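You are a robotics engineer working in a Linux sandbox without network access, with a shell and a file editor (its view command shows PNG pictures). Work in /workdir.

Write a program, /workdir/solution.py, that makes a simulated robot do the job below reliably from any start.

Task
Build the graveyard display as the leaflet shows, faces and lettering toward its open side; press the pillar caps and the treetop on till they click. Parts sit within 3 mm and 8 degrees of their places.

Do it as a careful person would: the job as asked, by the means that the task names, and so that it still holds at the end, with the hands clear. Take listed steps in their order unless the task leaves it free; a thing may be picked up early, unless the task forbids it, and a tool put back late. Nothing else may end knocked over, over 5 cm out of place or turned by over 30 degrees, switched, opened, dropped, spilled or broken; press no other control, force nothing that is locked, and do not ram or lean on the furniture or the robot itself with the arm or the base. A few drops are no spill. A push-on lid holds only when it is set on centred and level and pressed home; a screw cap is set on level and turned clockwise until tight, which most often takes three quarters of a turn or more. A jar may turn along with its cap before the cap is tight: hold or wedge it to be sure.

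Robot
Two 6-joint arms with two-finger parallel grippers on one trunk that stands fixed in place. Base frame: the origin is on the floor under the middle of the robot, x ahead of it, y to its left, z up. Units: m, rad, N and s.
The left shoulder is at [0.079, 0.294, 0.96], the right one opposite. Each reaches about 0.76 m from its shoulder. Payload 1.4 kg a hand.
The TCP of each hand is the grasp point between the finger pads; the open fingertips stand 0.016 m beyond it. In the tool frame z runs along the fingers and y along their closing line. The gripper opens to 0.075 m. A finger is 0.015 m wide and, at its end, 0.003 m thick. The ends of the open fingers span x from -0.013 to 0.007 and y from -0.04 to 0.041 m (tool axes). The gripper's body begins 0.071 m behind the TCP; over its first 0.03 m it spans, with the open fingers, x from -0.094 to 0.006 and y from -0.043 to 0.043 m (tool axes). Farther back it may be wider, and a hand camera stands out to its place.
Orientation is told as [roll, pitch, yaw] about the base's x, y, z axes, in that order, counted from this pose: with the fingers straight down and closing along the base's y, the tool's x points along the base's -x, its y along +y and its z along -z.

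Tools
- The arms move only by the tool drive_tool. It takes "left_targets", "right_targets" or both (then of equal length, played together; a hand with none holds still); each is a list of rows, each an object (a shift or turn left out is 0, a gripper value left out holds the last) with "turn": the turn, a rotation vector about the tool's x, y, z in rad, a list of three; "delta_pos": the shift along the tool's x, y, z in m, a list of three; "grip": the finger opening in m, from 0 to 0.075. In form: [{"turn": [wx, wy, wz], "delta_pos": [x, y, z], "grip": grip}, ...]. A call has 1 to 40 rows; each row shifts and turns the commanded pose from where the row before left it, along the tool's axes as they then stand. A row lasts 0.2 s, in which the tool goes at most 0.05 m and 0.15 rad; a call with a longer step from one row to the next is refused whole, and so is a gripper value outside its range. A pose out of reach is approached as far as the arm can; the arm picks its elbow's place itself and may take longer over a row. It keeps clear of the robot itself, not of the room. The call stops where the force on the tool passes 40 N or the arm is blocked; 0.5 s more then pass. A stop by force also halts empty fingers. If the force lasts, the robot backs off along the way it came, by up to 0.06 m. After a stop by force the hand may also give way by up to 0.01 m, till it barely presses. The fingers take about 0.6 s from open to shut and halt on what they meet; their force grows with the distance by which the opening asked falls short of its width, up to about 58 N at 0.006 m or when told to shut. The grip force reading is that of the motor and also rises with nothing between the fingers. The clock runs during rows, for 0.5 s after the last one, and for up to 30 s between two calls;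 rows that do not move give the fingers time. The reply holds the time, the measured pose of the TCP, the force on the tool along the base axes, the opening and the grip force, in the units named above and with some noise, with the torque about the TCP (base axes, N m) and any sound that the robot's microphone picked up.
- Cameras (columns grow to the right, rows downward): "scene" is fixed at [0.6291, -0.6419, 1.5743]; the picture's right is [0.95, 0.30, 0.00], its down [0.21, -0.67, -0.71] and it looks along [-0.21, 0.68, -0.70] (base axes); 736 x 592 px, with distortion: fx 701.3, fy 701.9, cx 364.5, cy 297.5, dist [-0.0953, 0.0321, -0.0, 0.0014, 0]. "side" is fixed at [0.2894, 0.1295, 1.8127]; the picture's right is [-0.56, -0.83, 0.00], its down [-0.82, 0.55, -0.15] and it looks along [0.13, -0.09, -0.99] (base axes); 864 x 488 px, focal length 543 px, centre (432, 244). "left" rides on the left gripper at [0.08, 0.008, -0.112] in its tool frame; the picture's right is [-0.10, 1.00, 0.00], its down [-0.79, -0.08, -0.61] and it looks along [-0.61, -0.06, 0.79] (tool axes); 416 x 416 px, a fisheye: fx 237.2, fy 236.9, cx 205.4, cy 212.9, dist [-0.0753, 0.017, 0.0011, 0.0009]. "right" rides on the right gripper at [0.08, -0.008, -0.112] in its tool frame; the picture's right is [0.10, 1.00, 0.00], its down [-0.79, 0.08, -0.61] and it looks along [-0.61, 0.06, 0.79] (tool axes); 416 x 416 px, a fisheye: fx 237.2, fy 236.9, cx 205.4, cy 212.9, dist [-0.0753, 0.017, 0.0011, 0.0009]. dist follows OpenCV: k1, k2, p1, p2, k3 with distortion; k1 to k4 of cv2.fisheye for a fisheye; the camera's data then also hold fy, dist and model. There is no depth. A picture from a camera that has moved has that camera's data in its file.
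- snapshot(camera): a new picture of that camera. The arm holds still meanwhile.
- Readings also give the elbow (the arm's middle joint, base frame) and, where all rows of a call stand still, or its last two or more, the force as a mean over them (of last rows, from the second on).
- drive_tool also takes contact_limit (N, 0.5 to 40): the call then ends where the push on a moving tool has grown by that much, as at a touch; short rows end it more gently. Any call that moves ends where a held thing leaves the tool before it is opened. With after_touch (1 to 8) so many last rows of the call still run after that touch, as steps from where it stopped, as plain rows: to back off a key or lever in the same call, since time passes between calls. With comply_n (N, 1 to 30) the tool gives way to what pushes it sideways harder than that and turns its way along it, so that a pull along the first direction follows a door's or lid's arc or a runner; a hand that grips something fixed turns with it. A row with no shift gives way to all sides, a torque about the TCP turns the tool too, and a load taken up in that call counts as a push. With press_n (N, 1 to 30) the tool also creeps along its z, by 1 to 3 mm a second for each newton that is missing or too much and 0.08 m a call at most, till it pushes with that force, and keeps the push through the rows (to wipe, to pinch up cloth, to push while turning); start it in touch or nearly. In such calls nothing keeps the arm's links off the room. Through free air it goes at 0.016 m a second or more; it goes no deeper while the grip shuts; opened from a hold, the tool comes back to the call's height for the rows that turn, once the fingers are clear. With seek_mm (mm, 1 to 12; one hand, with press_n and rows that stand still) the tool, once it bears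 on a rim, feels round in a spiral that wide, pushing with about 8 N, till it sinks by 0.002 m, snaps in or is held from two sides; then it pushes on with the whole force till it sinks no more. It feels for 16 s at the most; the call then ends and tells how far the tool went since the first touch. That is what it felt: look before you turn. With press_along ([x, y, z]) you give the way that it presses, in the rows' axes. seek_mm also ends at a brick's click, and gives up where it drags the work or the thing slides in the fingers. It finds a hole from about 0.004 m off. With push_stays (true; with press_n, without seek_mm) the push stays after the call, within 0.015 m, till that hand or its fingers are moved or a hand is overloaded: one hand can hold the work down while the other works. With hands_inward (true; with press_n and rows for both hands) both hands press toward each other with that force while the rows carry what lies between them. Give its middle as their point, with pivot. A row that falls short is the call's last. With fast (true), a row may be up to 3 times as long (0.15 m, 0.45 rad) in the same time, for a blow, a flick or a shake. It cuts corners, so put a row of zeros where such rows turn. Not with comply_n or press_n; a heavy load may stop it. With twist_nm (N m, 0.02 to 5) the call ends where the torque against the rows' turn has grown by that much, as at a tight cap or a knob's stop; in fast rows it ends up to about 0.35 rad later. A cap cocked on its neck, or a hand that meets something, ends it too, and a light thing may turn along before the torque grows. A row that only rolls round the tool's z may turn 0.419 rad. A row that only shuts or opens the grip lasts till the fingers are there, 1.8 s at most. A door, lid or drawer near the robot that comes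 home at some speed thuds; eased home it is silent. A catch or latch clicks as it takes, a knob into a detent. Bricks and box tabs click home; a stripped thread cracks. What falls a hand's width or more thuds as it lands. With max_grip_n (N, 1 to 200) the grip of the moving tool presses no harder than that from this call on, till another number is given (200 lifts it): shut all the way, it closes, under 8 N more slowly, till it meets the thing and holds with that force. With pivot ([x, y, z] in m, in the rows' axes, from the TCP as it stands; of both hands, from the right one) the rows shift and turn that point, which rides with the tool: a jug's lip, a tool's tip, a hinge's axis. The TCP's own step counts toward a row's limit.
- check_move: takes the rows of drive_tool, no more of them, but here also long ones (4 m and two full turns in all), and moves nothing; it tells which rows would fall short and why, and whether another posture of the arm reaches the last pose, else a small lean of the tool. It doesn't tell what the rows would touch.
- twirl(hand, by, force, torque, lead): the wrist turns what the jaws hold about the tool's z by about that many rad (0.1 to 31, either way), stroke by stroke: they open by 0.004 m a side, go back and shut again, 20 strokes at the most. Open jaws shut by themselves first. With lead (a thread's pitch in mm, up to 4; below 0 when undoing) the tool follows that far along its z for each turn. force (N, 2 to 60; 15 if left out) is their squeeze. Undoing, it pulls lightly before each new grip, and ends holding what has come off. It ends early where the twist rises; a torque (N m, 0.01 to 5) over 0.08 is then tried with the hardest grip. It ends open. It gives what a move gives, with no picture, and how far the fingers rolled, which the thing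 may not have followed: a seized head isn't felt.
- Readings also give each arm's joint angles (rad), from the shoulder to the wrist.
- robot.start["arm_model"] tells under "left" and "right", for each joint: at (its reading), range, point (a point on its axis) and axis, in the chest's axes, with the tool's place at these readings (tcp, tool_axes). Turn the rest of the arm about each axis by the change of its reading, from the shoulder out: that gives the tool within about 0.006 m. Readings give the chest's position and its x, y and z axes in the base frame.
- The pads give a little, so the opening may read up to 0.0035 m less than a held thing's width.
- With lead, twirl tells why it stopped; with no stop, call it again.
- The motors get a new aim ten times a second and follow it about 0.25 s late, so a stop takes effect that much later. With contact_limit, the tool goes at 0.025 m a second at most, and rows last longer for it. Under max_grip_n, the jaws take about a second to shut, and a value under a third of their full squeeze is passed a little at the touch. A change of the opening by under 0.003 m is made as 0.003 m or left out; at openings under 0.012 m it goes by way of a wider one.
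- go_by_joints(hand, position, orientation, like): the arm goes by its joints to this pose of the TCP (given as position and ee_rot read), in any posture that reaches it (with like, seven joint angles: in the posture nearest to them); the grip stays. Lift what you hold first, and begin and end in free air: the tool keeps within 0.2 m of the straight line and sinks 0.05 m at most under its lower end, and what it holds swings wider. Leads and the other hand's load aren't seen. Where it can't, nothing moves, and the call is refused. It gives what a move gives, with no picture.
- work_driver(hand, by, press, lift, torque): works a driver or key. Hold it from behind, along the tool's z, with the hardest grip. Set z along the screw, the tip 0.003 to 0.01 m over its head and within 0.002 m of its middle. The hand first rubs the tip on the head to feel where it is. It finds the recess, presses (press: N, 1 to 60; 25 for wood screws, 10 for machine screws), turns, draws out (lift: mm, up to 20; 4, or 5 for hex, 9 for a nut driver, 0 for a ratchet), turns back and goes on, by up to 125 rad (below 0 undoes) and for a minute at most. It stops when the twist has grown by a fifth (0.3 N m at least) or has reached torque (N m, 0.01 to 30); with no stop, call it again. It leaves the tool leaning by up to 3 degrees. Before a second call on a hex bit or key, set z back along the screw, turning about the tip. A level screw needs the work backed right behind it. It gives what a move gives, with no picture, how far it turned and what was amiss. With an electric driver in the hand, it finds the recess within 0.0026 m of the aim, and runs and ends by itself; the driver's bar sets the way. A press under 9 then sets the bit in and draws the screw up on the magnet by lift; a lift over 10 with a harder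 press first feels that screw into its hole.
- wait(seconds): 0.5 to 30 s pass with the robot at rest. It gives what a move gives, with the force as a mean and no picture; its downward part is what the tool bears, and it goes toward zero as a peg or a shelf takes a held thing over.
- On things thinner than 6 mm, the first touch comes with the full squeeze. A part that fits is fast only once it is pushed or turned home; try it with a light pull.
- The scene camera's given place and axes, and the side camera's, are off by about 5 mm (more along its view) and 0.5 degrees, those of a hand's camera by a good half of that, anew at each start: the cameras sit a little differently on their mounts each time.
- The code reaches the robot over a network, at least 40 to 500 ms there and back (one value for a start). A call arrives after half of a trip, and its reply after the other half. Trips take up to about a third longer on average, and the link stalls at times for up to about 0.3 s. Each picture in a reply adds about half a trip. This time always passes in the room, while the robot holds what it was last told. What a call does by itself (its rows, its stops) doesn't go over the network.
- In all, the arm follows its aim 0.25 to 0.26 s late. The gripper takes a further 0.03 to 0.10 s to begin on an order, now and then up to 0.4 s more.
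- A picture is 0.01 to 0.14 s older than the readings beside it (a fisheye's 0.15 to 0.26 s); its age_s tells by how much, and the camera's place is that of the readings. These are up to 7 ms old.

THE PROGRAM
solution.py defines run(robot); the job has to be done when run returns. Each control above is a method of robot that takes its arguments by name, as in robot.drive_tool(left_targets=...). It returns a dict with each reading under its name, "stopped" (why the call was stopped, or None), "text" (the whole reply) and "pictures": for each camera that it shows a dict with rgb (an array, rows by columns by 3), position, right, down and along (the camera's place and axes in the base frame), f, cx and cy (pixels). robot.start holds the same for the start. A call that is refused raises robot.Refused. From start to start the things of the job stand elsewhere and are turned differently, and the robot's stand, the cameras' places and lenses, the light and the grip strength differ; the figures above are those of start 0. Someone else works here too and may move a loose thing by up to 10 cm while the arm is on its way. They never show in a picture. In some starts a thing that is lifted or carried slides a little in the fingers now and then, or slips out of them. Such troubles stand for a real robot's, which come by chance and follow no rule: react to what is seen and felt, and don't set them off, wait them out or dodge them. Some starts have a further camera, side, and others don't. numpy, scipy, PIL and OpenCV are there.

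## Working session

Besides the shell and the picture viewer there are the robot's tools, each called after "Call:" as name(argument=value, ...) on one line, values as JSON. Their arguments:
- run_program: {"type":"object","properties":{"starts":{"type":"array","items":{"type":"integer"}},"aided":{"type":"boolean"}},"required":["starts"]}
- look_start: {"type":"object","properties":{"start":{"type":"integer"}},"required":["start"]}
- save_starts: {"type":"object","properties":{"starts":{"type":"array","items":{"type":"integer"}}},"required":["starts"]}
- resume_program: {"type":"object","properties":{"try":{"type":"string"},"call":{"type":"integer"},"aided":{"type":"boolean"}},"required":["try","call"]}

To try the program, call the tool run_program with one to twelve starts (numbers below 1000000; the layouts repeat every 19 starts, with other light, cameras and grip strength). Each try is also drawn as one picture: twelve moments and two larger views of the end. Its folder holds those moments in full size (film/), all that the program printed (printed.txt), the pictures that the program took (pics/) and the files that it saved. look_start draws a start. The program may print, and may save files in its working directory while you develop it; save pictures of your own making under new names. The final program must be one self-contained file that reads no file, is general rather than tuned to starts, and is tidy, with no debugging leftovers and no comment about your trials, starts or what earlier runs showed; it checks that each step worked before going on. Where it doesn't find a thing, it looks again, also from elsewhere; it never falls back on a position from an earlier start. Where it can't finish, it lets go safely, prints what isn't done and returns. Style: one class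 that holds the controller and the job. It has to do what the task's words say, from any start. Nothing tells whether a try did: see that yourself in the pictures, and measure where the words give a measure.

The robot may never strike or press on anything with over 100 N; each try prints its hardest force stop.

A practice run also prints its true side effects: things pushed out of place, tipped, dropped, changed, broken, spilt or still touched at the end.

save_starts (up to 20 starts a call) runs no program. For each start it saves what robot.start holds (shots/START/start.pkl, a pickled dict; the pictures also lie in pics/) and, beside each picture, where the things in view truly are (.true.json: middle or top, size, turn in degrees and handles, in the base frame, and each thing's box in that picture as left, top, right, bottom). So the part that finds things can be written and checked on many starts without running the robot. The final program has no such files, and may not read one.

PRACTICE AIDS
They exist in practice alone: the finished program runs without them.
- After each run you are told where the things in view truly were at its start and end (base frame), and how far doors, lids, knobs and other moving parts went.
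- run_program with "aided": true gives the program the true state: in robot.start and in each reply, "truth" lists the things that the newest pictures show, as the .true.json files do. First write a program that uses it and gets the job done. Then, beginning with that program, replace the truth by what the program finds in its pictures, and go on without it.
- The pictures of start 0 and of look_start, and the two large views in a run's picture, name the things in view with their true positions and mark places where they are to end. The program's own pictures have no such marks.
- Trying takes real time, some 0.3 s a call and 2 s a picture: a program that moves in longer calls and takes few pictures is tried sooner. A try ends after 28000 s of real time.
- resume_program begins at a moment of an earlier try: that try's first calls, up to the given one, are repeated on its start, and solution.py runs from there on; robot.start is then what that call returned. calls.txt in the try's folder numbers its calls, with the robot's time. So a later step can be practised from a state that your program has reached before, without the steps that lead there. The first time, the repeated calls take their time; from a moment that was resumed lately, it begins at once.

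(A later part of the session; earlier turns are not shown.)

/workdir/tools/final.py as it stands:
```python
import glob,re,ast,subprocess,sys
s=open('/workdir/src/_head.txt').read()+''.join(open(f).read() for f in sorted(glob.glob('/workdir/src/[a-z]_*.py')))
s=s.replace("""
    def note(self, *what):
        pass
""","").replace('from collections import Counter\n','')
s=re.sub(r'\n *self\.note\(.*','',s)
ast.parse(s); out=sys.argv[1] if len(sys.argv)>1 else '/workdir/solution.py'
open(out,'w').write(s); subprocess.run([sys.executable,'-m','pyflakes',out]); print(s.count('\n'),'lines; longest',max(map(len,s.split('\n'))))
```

```bash
cd /workdir && sed -n 520,1080p tmp/final.py
```

```text
def pixel_box(lens, points, margin, within=None):
    """Left, top, right and bottom of the pixels that points in the camera's frame cover, or None."""
    pixels = to_pixels(lens, points)
    within = within or (0, 0, lens.width, lens.height)
    low, high = pixels.min(0) - margin, pixels.max(0) + margin + 1
    box = (max(int(low[0]), within[0]), max(int(low[1]), within[1]),
           min(int(high[0]), within[2]), min(int(high[1]), within[3]))
    return box if box[2] > box[0] and box[3] > box[1] and points[:, 2].max() > 0.01 else None


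# ---------------------------------------------------------------- drawing models

def pierce(part, place, rays):
    """Nearness (1 / distance) at which rays enter and leave a convex solid; low bits hold the face."""
    if rays[0].size * len(part.normals) > 2e6:
        halves = [pierce(part, place, half) for half in np.array_split(rays, 2, axis=2)]
        return [np.concatenate(layers, 1) for layers in zip(*halves)]
    normals = part.normals @ place[:3, :3].T
    gaps = part.offsets + normals @ place[:3, 3]
    gaps[np.abs(gaps) < 1e-7] = 1e-7
    order = np.argsort(gaps > 0, kind="stable").astype(np.int32)
    facing = int(np.sum(gaps < 0))
    nearness = (normals / gaps[:, None])[order].astype(np.float32) @ rays.reshape(3, -1)
    bits = nearness.view(np.int32)
    bits &= ~255
    bits |= order[:, None]
    shape = rays.shape[1:]
    enter = bits[:facing].min(0) if facing else np.zeros(bits.shape[1], np.int32)
    return enter.reshape(shape), np.maximum(bits[facing:].max(0), 0).reshape(shape)


def draw(lens, bodies, box, fine=True):
    """Nearness and face number (0 for none) that each subpixel in the box sees of the bodies."""
    samples = slice(0, 4 if fine else 1)
    size = (samples.stop, box[3] - box[1], box[2] - box[0])
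    nearest, faces = np.zeros(size, np.int32), np.zeros(size, np.int32)
    first = 1
    for body in bodies:
        shape, place = body.shape, body.place
        if pixel_box(lens, apply(place, shape.frame), 3, box):
            for part in shape.solids:
                own = pixel_box(lens, apply(place, part.outline), 1.5, box)
                if not own:
                    continue
                enter, leave = pierce(part, place, lens.rays[:, samples, own[1]:own[3], own[0]:own[2]])
                face = (enter & 255) + (first + part.first)
                for hole in part.holes:
                    cut = pixel_box(lens, apply(place, hole.outline), 1.5, own)
                    if cut:
                        start, end = pierce(hole, place, lens.rays[:, samples, cut[1]:cut[3], cut[0]:cut[2]])
                        area = np.s_[:, cut[1] - own[1]:cut[3] - own[1], cut[0] - own[0]:cut[2] - own[0]]
                        through = (start >= enter[area]) & (end < enter[area])
                        np.copyto(enter[area], end, where=through)
                        np.copyto(face[area], (end & 255) + (first + hole.first), where=through)
                area = np.s_[:, own[1] - box[1]:own[3] - box[1], own[0] - box[0]:own[2] - box[0]]
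                seen = (enter > leave) & (enter > nearest[area])
                np.copyto(nearest[area], enter, where=seen)
                np.copyto(faces[area], face, where=seen)
        first += len(shape.normals)
    return nearest.view(np.float32), faces


def blurred(image, sigma):
    return cv2.GaussianBlur(image, (0, 0), sigma, borderType=cv2.BORDER_REPLICATE)


def as_filmed(image, sigma):
    """The image as a camera with this blur gives it; cameras blur hue more than brightness."""
    hue = blurred(image, np.hypot(sigma, HUE_BLUR))
    return hue + (blurred(image @ LUMA, sigma) - hue @ LUMA)[..., None]


def smoothed(image, sigma):
    size = 2 * int(1.2 * sigma) + 1
    for _ in range(2):
        image = cv2.blur(image, (size, size), borderType=cv2.BORDER_REPLICATE)
    return image


def make_palette(bodies, view):
    """Starting colours of all faces: paint, lit from above, in the camera's cast."""
    up = view.pose[2, :3]
    owner = np.concatenate([[0]] + [np.full(len(b.shape.normals), i + 1) for i, b in enumerate(bodies)])
    paint = np.concatenate([[0]] + [b.shape.paints for b in bodies])
    rise = np.concatenate([[1.0]] + [b.shape.normals @ (b.place[:3, :3].T @ up) for b in bodies])
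    return Record(owner=owner, group=owner * len(PAINTS) + paint, count=len(bodies) + 1,
                  base=(paint_colours(view.table)[paint] * (0.76 + 0.24 * rise[:, None])).astype(np.float32),
                  shade=np.zeros(len(owner)), tint=np.zeros(((len(bodies) + 1) * len(PAINTS), 3)), light=None)


def imitate(image, usable, faces, palette, sigma, reach, rounds, freedom=1.0):
    """Paint the drawn faces so that they look like the image. Returns the painting and pixel weights.

    Faces get their own brightness, paints their own tint, every body a smooth field of light, and
    the background a smooth field of colour."""
    count, (height, width) = palette.count, faces.shape[1:]
    owners = palette.owner[faces]
    present = np.flatnonzero(np.bincount(owners.ravel(), minlength=count))
    cover = {k: (owners == k).mean(0, dtype=np.float32) for k in present}
    spread = {k: blurred(cover[k], sigma) for k in present}
    lookup = owners * (height * width) + np.arange(height * width).reshape(height, width)
    scale = 3.0 + 0.05 * blurred(image, 2.0).sum(-1) / 3
    fresh = palette.light is None
    if fresh:
        palette.light = np.ones((count, height, width), np.float32)
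        pure = (spread[0] ** 6 if 0 in spread else 0) * usable + np.float32(1e-6)
        wide = smoothed(image * pure[..., None], 3 * reach) / smoothed(pure, 3 * reach)[..., None]
        palette.ground = ((smoothed(image * pure[..., None], reach) + 0.02 * wide)
                          / (smoothed(pure, reach) + 0.02)[..., None])
    for step in range(rounds + 1):
        colours = palette.base * np.exp(palette.shade[:, None] + palette.tint[palette.group]).astype(np.float32)
        colours[0] = 0
        light = palette.light.ravel()[lookup]
        painting = (colours.take(faces, 0) * light[..., None]).mean(0)
        if 0 in cover:
            painting += cover[0][..., None] * palette.ground
        painting = as_filmed(painting, sigma)
        error = image - painting
        stressed = cv2.transform(error, STRESS_HUE)
        misfit = np.einsum("ijk,ijk->ij", stressed, stressed) / (3 * scale * scale)
        weight = usable / (1 + misfit / (40.0 if fresh and step < 2 else 6.0))
        if step == rounds:
            return Record(painting=painting, error=stressed, weight=weight / (scale * scale), misfit=misfit,
                          spread=spread)
        bright = painting.sum(-1) + 12
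        ratio = np.clip(error.sum(-1) / bright, -0.7, 1.0)
        if 0 in cover:
            share = weight * spread[0] ** 2
            palette.ground += (smoothed(error * share[..., None], reach)
                               / (smoothed(share, reach) + 0.02)[..., None])
        for k in present[present > 0]:
            share = weight * spread[k] ** 2
            if fresh and step == 0:
                change = np.sum(share * ratio * bright) / (np.sum(share * bright) + 1)
            else:
                change = 0.6 * smoothed(share * ratio, reach) / (smoothed(share, reach) + 0.05)
            palette.light[k] *= 1 + change
        if fresh and step == 0:
            continue
        seen, group = faces[0].ravel(), palette.group[faces[0]].ravel()
        share = (weight * bright / bright.mean()).ravel()
        stiff = 3.0 / freedom
        palette.shade += 0.6 * ((np.bincount(seen, share * ratio.ravel(), len(colours)) - stiff * palette.shade)
                                / (np.bincount(seen, share, len(colours)) + stiff))
        hue = ((error - ratio[..., None] * painting) * (3 / bright[..., None])).reshape(-1, 3)
        total = np.bincount(group, share, len(palette.tint))
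        stiff = (5.0 + 0.15 * total) / freedom
        for c in range(3):
            palette.tint[:, c] += ((np.bincount(group, share * hue[:, c], len(total)) - stiff * palette.tint[:, c])
                                   / (total + stiff))


def pose_equations(lens, box, nearness, faces, palette, copy, index, origin):
    """Normal equations for the nudge of one body that makes the painting more like the image."""
    kernel = np.ones((5, 5), np.uint8)
    own = palette.owner[faces] == index + 1
    mine = cv2.dilate(np.where(own, nearness, 0).max(0), kernel)
    others = cv2.dilate(np.where(own, 0, nearness).max(0), kernel)
    painting = cv2.transform(copy.painting, STRESS_HUE)
    slope_u = cv2.Sobel(painting, cv2.CV_32F, 1, 0, ksize=1, scale=0.5, borderType=cv2.BORDER_REPLICATE)
    slope_v = cv2.Sobel(painting, cv2.CV_32F, 0, 1, ksize=1, scale=0.5, borderType=cv2.BORDER_REPLICATE)
    sharp = np.einsum("ijk,ijk->ij", slope_u, slope_u) + np.einsum("ijk,ijk->ij", slope_v, slope_v)
    rows, columns = np.nonzero((mine > 0) & (mine >= others) & (sharp * copy.weight > 0.05))
    at = (rows + box[1], columns + box[0])
    near = mine[rows, columns, None]
    arm = lens.centre_rays[at] / near - origin
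    pull = -(slope_u[rows, columns, :, None] * lens.du[at][:, None]
             + slope_v[rows, columns, :, None] * lens.dv[at][:, None]) * near[..., None]
    jacobian = np.concatenate([pull, np.cross(arm[:, None], pull)], -1).reshape(-1, 6)
    weighted = jacobian * np.repeat(copy.weight[rows, columns], 3)[:, None]
    return weighted.T @ jacobian, weighted.T @ copy.error[rows, columns].ravel()


def match(view, bodies, box, levels):
    """Nudge the bodies that have a prior (mean pose and information) until their drawing fits the view.

    levels lists the extra blur of each round, in pixels. Each such body gets its evidence."""
    lens = view.lens
    area = np.s_[box[1]:box[3], box[0]:box[2]]
    sharp = view.image[area]
    usable = view.usable[area].astype(np.float32)
    palette = make_palette(bodies, view)
    for extra in levels:
        image = blurred(sharp, extra) if extra else sharp
        nearness, faces = draw(lens, bodies, box, fine=extra < 1.2)
        copy = imitate(image, usable, faces, palette, np.hypot(lens.blur, extra), 3.0 + 3 * extra,
                       3 if palette.light is None else 1, freedom=1 / (1 + extra * extra))
        for index, body in enumerate(bodies):
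            if body.prior is None:
                continue
            normal, pull = pose_equations(lens, box, nearness, faces, palette, copy, index, body.place[:3, 3])
            trust = 0.05 / (1 + extra)
            keep = np.linalg.inv(np.eye(6) + 0.7 * trust * normal @ body.roughness(body.place))
            information = 0.35 * trust * (keep @ normal + normal @ keep.T)
            body.evidence = Record(place=body.place, information=information, pull=trust * keep @ pull)
            mean, firmness = body.prior
            step = np.linalg.solve(information + firmness, body.evidence.pull + firmness @ difference(mean, body.place))
            limit = (1.5 + 1.5 * extra) * norm(body.place[:3, 3]) / lens.fx
            moved = norm(np.cross(step[:3], body.place[:3, 3])) / norm(body.place[:3, 3])
            body.place = nudged(body.place, step * min(1.0, limit / (moved + 0.5 * body.shape.radius * norm(step[3:]) + 1e-9)))
    copy.faces, copy.palette, copy.box = faces, palette, box
    return copy


def model_spread(thing, place):
    """Covariance of the error that a thing's imperfect model leaves in its fitted pose."""
    middle = apply(place, thing.shape.middle)
    rough, radius = thing.kind.rough, thing.shape.radius
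    spread = np.diag([(0.8 * rough) ** 2] * 3 + [(2 * rough / radius) ** 2] * 3)
    spread[:3, :3] += np.outer(middle, middle) * (3 * rough / radius) ** 2
    if thing.kind.turns == ROUND:
        spread[3:, 3:] += np.outer(place[:3, 2], place[:3, 2]) * 100
    if thing.kind.name == "fence":
        near_post = min(apply(place, [(-0.06, 0, 0.022), (0.06, 0, 0.022)]), key=norm)
        edge_on = np.exp(-(place[:3, 1] @ middle / norm(middle) / 0.3) ** 2)
        swing = lever(middle - near_post)[:, 3:] @ place[:3, 1] * 0.3 * edge_on
        spread += np.outer(swing, swing)
    back = lever(place[:3, 3] - middle)
    return back @ spread @ back.T


def sighting(origin, frame, place, information, pull=np.zeros(6)):
    """Evidence on a frame's pose as seen from origin, taken at a pose near the true one."""
    return Record(origin=origin, frame=frame, place=place, information=information, pull=pull)


# ---------------------------------------------------------------- telling things by their paint and outline

HUE_SPREADS = (np.hypot(0.018, 0.23 * np.linalg.norm(PAINT_TONES[:, 1:], axis=1))
               + 0.09 * np.maximum(-PAINT_TONES[:, 0] - 0.7, 0))
MARKS = np.array([paint in ("text", "groove", "ink", "writing", "iron", "bark") for paint in PAINTS], np.float32)
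PLAIN = np.array([paint in ("table", "wood", "label") for paint in PAINTS], np.float32)


def tones_of(image):
    logs = np.log(blurred(image, 0.9) + 4)
    return np.stack([np.log(blurred(image @ LUMA, 0.6) + 4), logs[..., 0] - logs[..., 1], logs[..., 2] - logs[..., 1]], -1)


def table_tone(image, usable):
    """The tone of the table's top: the bluest of the large bright patches in a view of it."""
    tones = tones_of(image)[usable]
    tones = tones[tones[:, 0] > np.percentile(tones[:, 0], 35)]
    tone = tones[np.argsort(tones[:, 2] - tones[:, 1])[int(0.93 * len(tones))]]
    for _ in range(5):
        tone = np.median(tones[np.linalg.norm(tones[:, 1:] - tone[1:], axis=1) < 0.04], 0)
    return tone


def paint_colours(table):
    """The colours of all paints in a camera that gives the table this tone."""
    tones = PAINT_TONES + table
    colours = np.exp(np.c_[tones[:, 1], np.zeros(len(tones)), tones[:, 2]])
    return colours * (np.exp(tones[:, 0]) / (colours @ LUMA))[:, None] - 4


def traits_of(image, table):
    """For each pixel: its tone less that of the table nearby, how much it looks like part of a thin dark mark,
    and how far an edge may have smeared its hue."""
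    tones = tones_of(image) - table
    light = np.ascontiguousarray(tones[..., 0])
    dip = np.clip((cv2.morphologyEx(light, cv2.MORPH_BLACKHAT, np.ones((9, 9))) - 0.1) / 0.25, 0, 1)
    edge = blurred(cv2.morphologyEx(light, cv2.MORPH_GRADIENT, np.ones((3, 3))), 1.0)
    bare = ((np.hypot(tones[..., 1], tones[..., 2]) < 0.03) & (edge < 0.15) & (light > -1)).astype(np.float32)
    tones[..., 0] -= smoothed(light * bare, 14) / (smoothed(bare, 14) + 0.02)
    return np.dstack([tones, dip, 0.2 * np.maximum(edge - 0.08, 0)]).reshape(-1, 5).astype(np.float16)


def likeness(traits, paints, rise=1.0):
    """How well pixels agree with paints on faces that look upward by rise: from 0 to 1."""
    traits = traits.astype(np.float32)
    off = traits[..., :3] - PAINT_TONES[paints]
    light = off[..., 0] - 0.27 * (rise - 1)
    distance = ((light * np.where(light > 0, 4.5, 2.4 + 4 * PLAIN[paints])) ** 2
< truncated 33 characters > 2 + off[..., 2] ** 2) / (HUE_SPREADS[paints] ** 2 + traits[..., 4] ** 2))
    alike = 1 / (1 + (distance / 6) ** 2)
    return alike + traits[..., 3] * (MARKS[paints] * (1 - alike) - PLAIN[paints] * alike)


def expect(view, bodies, afresh=True):
    """Note in a view how near the bodies are at each pixel, and how well they or the table account for it."""
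    if afresh:
        view.explained = np.maximum(view.bare, np.float32(0.75))
        view.nearness = np.where(view.usable, np.float32(0), np.float32(1e3)).ravel()
    nearness, faces = (layer.ravel() for layer in draw(view.lens, bodies, (0, 0, view.lens.width, view.lens.height), False))
    pixels = np.flatnonzero(nearness > view.nearness)
    paints = np.concatenate([body.shape.paints for body in bodies])[faces[pixels] - 1]
    rises = np.concatenate([body.shape.normals @ (view.pose @ body.place)[2, :3] for body in bodies])[faces[pixels] - 1]
    known = np.flatnonzero((paints > 0) & (paints < CLUTTER))
    fitting = np.where(paints >= CLUTTER, np.float32(0.75), np.float32(0))
    fitting[known] = likeness(view.traits[pixels[known]], paints[known], rises[known])
    view.explained[pixels] = np.maximum(fitting, view.bare[pixels])
    view.nearness[pixels] = nearness[pixels]


def glimpse(view, points):
    """The pixel numbers of points (x, y and z tables in the camera's frame), their distances, and which are in sight."""
    columns, rows = project(view.lens, *points)
    distances = np.sqrt(points[0] ** 2 + points[1] ** 2 + points[2] ** 2)
    inside = (columns > 0) & (columns < view.lens.width - 1) & (rows > 0) & (rows < view.lens.height - 1)
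    pixels = np.where(inside, (rows + 0.5).astype(np.int32) * view.lens.width + (columns + 0.5).astype(np.int32), 0)
    return pixels, distances, inside & ((distances - 5 * MM) * view.nearness[pixels] < 1)


def support(views, dots, places):
    """For each pose of a shape: how many pixels it accounts for better than the known scene does, less those
    that it accounts for worse; how many it covers; and how many of these have its paint."""
    if len(places) * len(dots.paints) > 2e5:
        return np.hstack([support(views, dots, half) for half in np.array_split(places, 2)])
    totals = np.zeros((3, len(places)))
    rises = places[:, 2, :3].astype(np.float32) @ (dots.normals / np.linalg.norm(dots.normals, axis=0))
    for view in views:
        seen = np.moveaxis((inverse(view.pose) @ places)[:, :3], 1, 0).astype(np.float32)
        points = seen[..., :3] @ dots.points + seen[..., 3:]
        facing = -np.sum(points * (seen[..., :3] @ dots.normals), 0)
        owners, numbers = np.nonzero(facing > 0)
        pixels, distances, clear = glimpse(view, points[:, owners, numbers])
        owners, numbers, pixels = owners[clear], numbers[clear], pixels[clear]
        areas = facing[owners, numbers] * view.lens.fx ** 2 / distances[clear] ** 3
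        alike = likeness(view.traits[pixels], dots.paints[numbers], rises[owners, numbers])
        alike = np.where(dots.paints[numbers] >= CLUTTER, 0.75 * (1 - view.bare[pixels]), alike)
        explained = view.explained[pixels]
        for total, share in zip(totals, (alike - explained - 0.3 * (1 - alike) * (1 - explained), 1, alike)):
            total += np.bincount(owners, areas * share, len(places))
    return totals


def climb(views, dots, places, spread, chance, tries=14, rounds=8):
    """Move each pose to where the views support it best, by shrinking random steps about the shape's middle.

    The first steps are random mixtures of the rows of spread."""
    for scale in np.geomspace(1, 0.15, rounds):
        steps = scale * chance.normal(size=(len(places), tries, len(spread))) @ spread
        steps[:, 0] = 0
        turns = Rotation.from_rotvec(steps[..., 3:].reshape(-1, 3)).as_matrix().reshape(len(places), tries, 3, 3)
        trials = np.repeat(places[:, None], tries, 1)
        trials[..., :3, :3] = turns @ trials[..., :3, :3]
        trials[..., :3, 3] += steps[..., :3] + (places[:, None, :3, :3] - trials[..., :3, :3]) @ dots.middle
        gains = support(views, dots, trials.reshape(-1, 4, 4))[0].reshape(len(places), tries)
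        places = trials[np.arange(len(places)), gains.argmax(1)]
    return places


def sliding(shift, spin):
    """Steps on a level floor, of so many mm and degrees."""
    return tumbling(shift, spin)[[0, 1, 5]]


def tumbling(shift, spin):
    """Steps in all directions, of so many mm and degrees."""
    return np.diag(np.repeat([shift, spin], 3) * UNITS)


def best_of(views, dots, places, count):
    """The poses that the views support best."""
    return places[np.argsort(-support(views, dots, places)[0])[:count]]


def best_turned(views, kind, place, chance):
    """The best supported of the poses that a part can take on the same spot by turning on its floor."""
    views = sorted(views, key=lambda view: -support([view], kind.dots, place[None])[1, 0])[:7]
    spins = np.arange(0, 360 / (kind.turns if lean_of(place) < 10 * DEG else 1), 30) * DEG
    places = np.array([turned_about(place, apply(place, kind.shape.middle), Z * spin) for spin in spins])
    places = best_of(views, kind.dots, climb(views, kind.dots, places, sliding(3, 10), chance, 12, 5), 3)
    return best_of(views, kind.dots, climb(views, kind.dots, places, sliding(1.5, 7), chance, 20), 1)[0]


GROUND_RISE = 5 * MM
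LOW_VIEW, HIGH_VIEW = 70 * MM, 110 * MM
GROUND_COLUMNS = len(np.arange(-0.122, 0.56, 0.003))
HEIGHT_CELLS = 200
SIGHT_STEPS = np.array([20, 30, 42, 56, 75, 100, 130, 170, 220]) * MM
SIDES = np.array([rot_z(yaw * DEG) @ rot_y(-40 * DEG) @ X for yaw in range(0, 360, 45)])
JITTERS = np.array([pose((x, y, 0)) for x, y in product((-1.8 * MM, 0, 1.8 * MM), repeat=2)])


def height_cells(points):
    cells = np.clip(((points[..., :2] + (0, 0.7)) / 0.007).astype(int), 0, HEIGHT_CELLS - 1)
    return cells[..., 0], cells[..., 1]


FACE_SPINS = np.array([pose(rotation=rot_z(spin)) for spin in np.arange(0, 360, 5) * DEG])


def face_evidence(view, kind, places):
    """For each pose of a thing: how much the view speaks for the marks of its face being where that pose has them."""
    evidence = np.zeros(len(places))
    seen = np.moveaxis((inverse(view.pose) @ places)[:, :3], 1, 0)
    for marks, plain, normal, contrast in kind.face:
        points = seen[..., :3] @ (np.r_[marks, plain].T * MM) + seen[..., 3:]
        pixels, distances, clear = glimpse(view, points)
        light = view.traits[pixels, 0].astype(float)
        darker = np.median(light[:, len(marks):], 1) - light[:, :len(marks)].mean(1)
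        facing = -np.sum(points[..., 0] * (seen[..., :3] @ normal), 0) / distances[:, 0]
        weight = clear.all(1) * np.clip(2 * facing - 0.4, 0, 1) * np.minimum(0.22 / distances[:, 0], 1) ** 2
        evidence += weight * np.clip(darker / contrast - 0.5, -0.5, 1) / len(kind.face)
    return evidence


# ---------------------------------------------------------------- the arms

JOINT_LOW = np.array([-2.583, -1.536, 0.035, -1.536, 0.035, -2.059])
JOINT_HIGH = np.array([3.019, 2.059, 3.054, 1.536, 3.107, 2.059])
JOINT_READINGS = [0, 1, 3, 4, 5, 6]
JOINT_LAG = np.array([4.3, 18.0, 9.0, 10.5, 8.8, 7.6]) * 1e-3
JOINT_PLAY = np.array([2.7, 1.5, 1.5, 1.5, 1.5, 1.5]) * 1e-3
AIM_NOISE = np.diag(np.repeat([0.5 * MM, 0.0025], 3) ** 2)
UPPER_ARM, FOREARM, ELBOW_BEND = 0.264, np.hypot(0.245, 0.06), np.arctan2(0.06, 0.245)
WRIST_TO_TOOL = np.array([0.044, 0, 0.1664])
LINKS = np.array([pose(offset) for offset in ((0, 0, 0), (0.02, 0, 0), (0, 0, UPPER_ARM), (-0.06, 0, 0.245),
                                              (0, 0, 0.074), (0, 0, 0), WRIST_TO_TOOL)])
JOINT_AXES = np.array([2, 1, 1, 1, 0, 2])
JOINT_STIFFNESS = np.array([80.0, 80.0, 75.0, 10.0, 10.0, 10.0])
LINK_MASSES = [(1, (0, 0, 0.13), 1.2), (2, (-0.05, 0, 0.12), 0.9), (3, (0, 0, 0.06), 0.4), (4, (0, 0, 0.03), 0.35),
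               (5, (0.005, 0, 0.07), 0.7)]
CAMERA_MOUNTS = {1: pose((0.08, 0.008, -0.1116), turn((-0.4950, -0.5468, 1.6012))),
                 -1: pose((0.08, -0.008, -0.1116), turn((-0.5330, -0.4824, 1.4158)))}
DOWNWARD = np.diag([-1.0, 1.0, -1.0])

# What lies between a joint's reading and its true angle, in mrad, as mean and spread: wander with the
# posture, offset, sag per N m, play against the last motion, and play taken up by the wrist's weight.
FLAW_MEANS = np.r_[np.zeros(12), 0.74, 0, 5, 6, -2.7, -0.8, -0.1, -0.4, -1.2, -0.8, 2.2, 0.9, 0.7] * 1e-3
FLAW_SPREADS = np.r_[0.6, 0.6, 0.7, 1.5, 1.5, 1.5, 7, 9, 9, 40, 25, 40, 0.3, 0.7, 1.4, 6, 0.9, 0.5, 0.4, 0.6, 0.8, 0.8,
                     1, 0.7, 0.7] * 1e-3

# How far a joint trails its command, in mrad: friction at no load and per N m, and sag per N m of the three pitch joints.
FRICTION = np.array([(4.3, 4.5, 3.5, 10.3, 8.3, 7.6), (0, 1.32, 1.1, 0.5, 4, 0)]) * 1e-3
LAG_MEANS = np.r_[np.ones(6), -0.3e-3, -0.55e-3, -2e-3]
LAG_SPREADS = np.r_[np.full(6, 0.13), 0.2e-3, 0.4e-3, 3e-3]


def arm_root(side):
    return pose((0.06, 0.3 * side, 0.96))


def arm_frames(side, q):
    """The frames of the six joints and of the tool, from the arm's root, for one or many sets of angles."""
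    angles = (np.asarray(q) - [0, 0, 0, 0, np.pi / 2, 0]) * [-side, 1, 1, 1, -side, -side]
    frames = np.broadcast_to(LINKS, angles.shape[:-1] + LINKS.shape).copy()
    joints, i, j = np.arange(6), (JOINT_AXES + 1) % 3, (JOINT_AXES + 2) % 3
    frames[..., joints, i, i] = frames[..., joints, j, j] = np.cos(angles)
    frames[..., joints, j, i], frames[..., joints, i, j] = np.sin(angles), -np.sin(angles)
    for k in range(1, 7):
        frames[..., k, :, :] = frames[..., k - 1, :, :] @ frames[..., k, :, :]
    return frames


def joint_axes(side, frames):
    return np.array([-side * UP, frames[1, :3, 1], frames[2, :3, 1], frames[3, :3, 1], -side * frames[4, :3, 0],
                     -side * frames[5, :3, 2]])


def arm_jacobian(side, frames):
    axes = joint_axes(side, frames)
    return np.vstack([np.cross(axes, frames[6, :3, 3] - frames[:6, :3, 3]).T, axes.T])


def solve_arm(side, tools):
    """Joint angles for tool poses given from the arm's root, and how much the stretched arm has to spare."""
    turns = tools[..., :3, :3]
    wrist = tools[..., :3, 3] - turns @ WRIST_TO_TOOL
    bearing = np.arctan2(wrist[..., 1], wrist[..., 0])
    c, s = np.cos(bearing)[..., None], np.sin(bearing)[..., None]
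    ahead, across = c * turns[..., 0, :] + s * turns[..., 1, :], c * turns[..., 1, :] - s * turns[..., 0, :]
    swing = np.arcsin(np.clip(-across[..., 2], -1, 1))
    pitch = np.arctan2(ahead[..., 2], turns[..., 2, 2]) % (2 * np.pi)
    roll = np.arctan2(across[..., 0], across[..., 1])
    x = np.hypot(wrist[..., 0], wrist[..., 1]) - 0.02 - 0.074 * np.sin(pitch)
    y = wrist[..., 2] - 0.074 * np.cos(pitch)
    span = np.hypot(x, y)
    bend = np.arccos(np.clip((span ** 2 - UPPER_ARM ** 2 - FOREARM ** 2) / (2 * UPPER_ARM * FOREARM), -1, 1))
    shoulder = np.arctan2(x, y) - np.arctan2(FOREARM * np.sin(bend), UPPER_ARM + FOREARM * np.cos(bend))
    q = np.stack([-side * bearing, shoulder, bend + ELBOW_BEND, pitch - shoulder - bend - ELBOW_BEND,
                  np.pi / 2 - side * swing, -side * roll], -1)
    return q, UPPER_ARM + FOREARM - span


def joint_loads(side, q):
    frames = arm_frames(side, q)
    moments = np.zeros((6, 3))
    for link, centre, mass in LINK_MASSES:
        moments[:link + 1] += 9.81 * mass * (apply(frames[link], centre) - frames[:link + 1, :3, 3])
    axes = joint_axes(side, frames)
    return moments[:, 0] * axes[:, 1] - moments[:, 1] * axes[:, 0]


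def flaw_table(side, q, way):
    """The matrix that turns an arm's flaws into errors of its joint angles."""
    load = joint_loads(side, q)
    return np.hstack([np.eye(6), np.eye(6), np.diag(load)[:, 1:5], np.diag(way), np.diag(np.tanh(load / 0.03))[:, 3:]])


def lag_table(side, q, way):
    """The matrix that turns an arm's lags into the lead that each joint's command needs."""
    load = joint_loads(side, q)
    return np.hstack([np.diag(way * (FRICTION[0] + FRICTION[1] * np.abs(load))), np.diag(load)[:, 1:4]])


def hand_turn(bearing, tilt):
    """A hand that points down, then is tilted so that its fingers reach out toward the bearing."""
    return rot_z(bearing) @ rot_y(-tilt) @ DOWNWARD


def lever(offset):
    """The matrix that carries a nudge about one point over to a point this far from it."""
    out = np.eye(6)
    out[:3, 3:] = -skew(offset)
    return out


def both(rotation):
    return np.kron(np.eye(2), rotation)


# ---------------------------------------------------------------- room for the arm

def row_of_balls(start, end, radius, count):
    return np.c_[np.linspace(start, end, count), np.full(count, radius)] * MM


def finger_balls(fine):
    """Balls (x, y, z, radius) that cover the finger on the tool's +y side when the hand is shut."""
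    tip, stem = hand_shape(1, 0).solids[:2]
    groups = [(skin(model([tip]), 0.0035 if fine else 0.01), 0), (skin(model([stem]), 0.009 if fine else 0.02), 1.5 * MM)]
    return np.vstack([np.c_[points, np.full(len(points), radius)] for points, radius in groups]
                     + [row_of_balls((-70, y, -67), (-96, y, -67), 6, 4) for y in (8, 20)]
                     + [row_of_balls((-44, 0.6 * y, -29), (-78, y, -57), 4, 6 if fine else 4) for y in (7, 20)])


FINGER_BALLS = {fine: finger_balls(fine) for fine in (False, True)}
PALM_BALLS = np.vstack([row_of_balls((-2, y, -81), (-88, y, -81), 12, 6) for y in (-34, -12, 12, 34)]
                       + [row_of_balls((-44, 0, -100), (-44, 0, -175), 32, 4), row_of_balls((-82, 0, -98), (0, 0, 0), 18, 1)])
LINK_BALLS = [(1, row_of_balls((0, 0, 130), (0, 0, 264), 42, 4)), (2, row_of_balls((-55, 0, 30), (-60, 0, 245), 38, 7)),
              (3, row_of_balls((0, 0, 40), (-62, 0, 68), 43, 2))]
WRIST_SWAY = np.float32(7 * MM)


def hand_balls(sides, gap, fine):
    """Balls that cover the hand, with the camera as it sits on the given sides, in the tool's frame."""
    finger = FINGER_BALLS[fine] + [0, gap / 2, 0, 0]
    cameras = [row_of_balls((-10, 0, -112), (75, 8 * side, -121), 8, 9) for side in sides]
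    cameras += [row_of_balls((88.5, 9 * side, -123), (0, 0, 0), 17, 1) for side in sides]
    return np.vstack([finger, finger * [1, -1, 1, 1], PALM_BALLS] + cameras)


def lowest_of_hand(tools, gaps):
    """Roughly, the height of the hand's lowest point in each of many poses."""
    ups, fingers = tools[:, 2], np.array([(6.3, 2.7, 15.5), (-4.8, 2.7, 15.5), (-20.9, 5.3, -4.3), (-100, 22, -63)]) * MM
    heights = ups[:, ::2] @ fingers[:, ::2].T - np.abs(ups[:, 1:2]) * (fingers[:, 1] + gaps[:, None] / 2)
    return ups[:, 3] + np.minimum(heights.min(1), ups[:, :3] @ (0.0885, 0, -0.123) - 0.02)


def carried(places, balls):
    """The middles of the balls for each of many poses, as x, y and z tables."""
    rows = np.moveaxis(places[:, :3], 1, 0).astype(np.float32)
    return rows @ np.c_[balls[:, :3], np.ones(len(balls))].T.astype(np.float32)


def make_obstacle(shape, place, margin=0.0):
```

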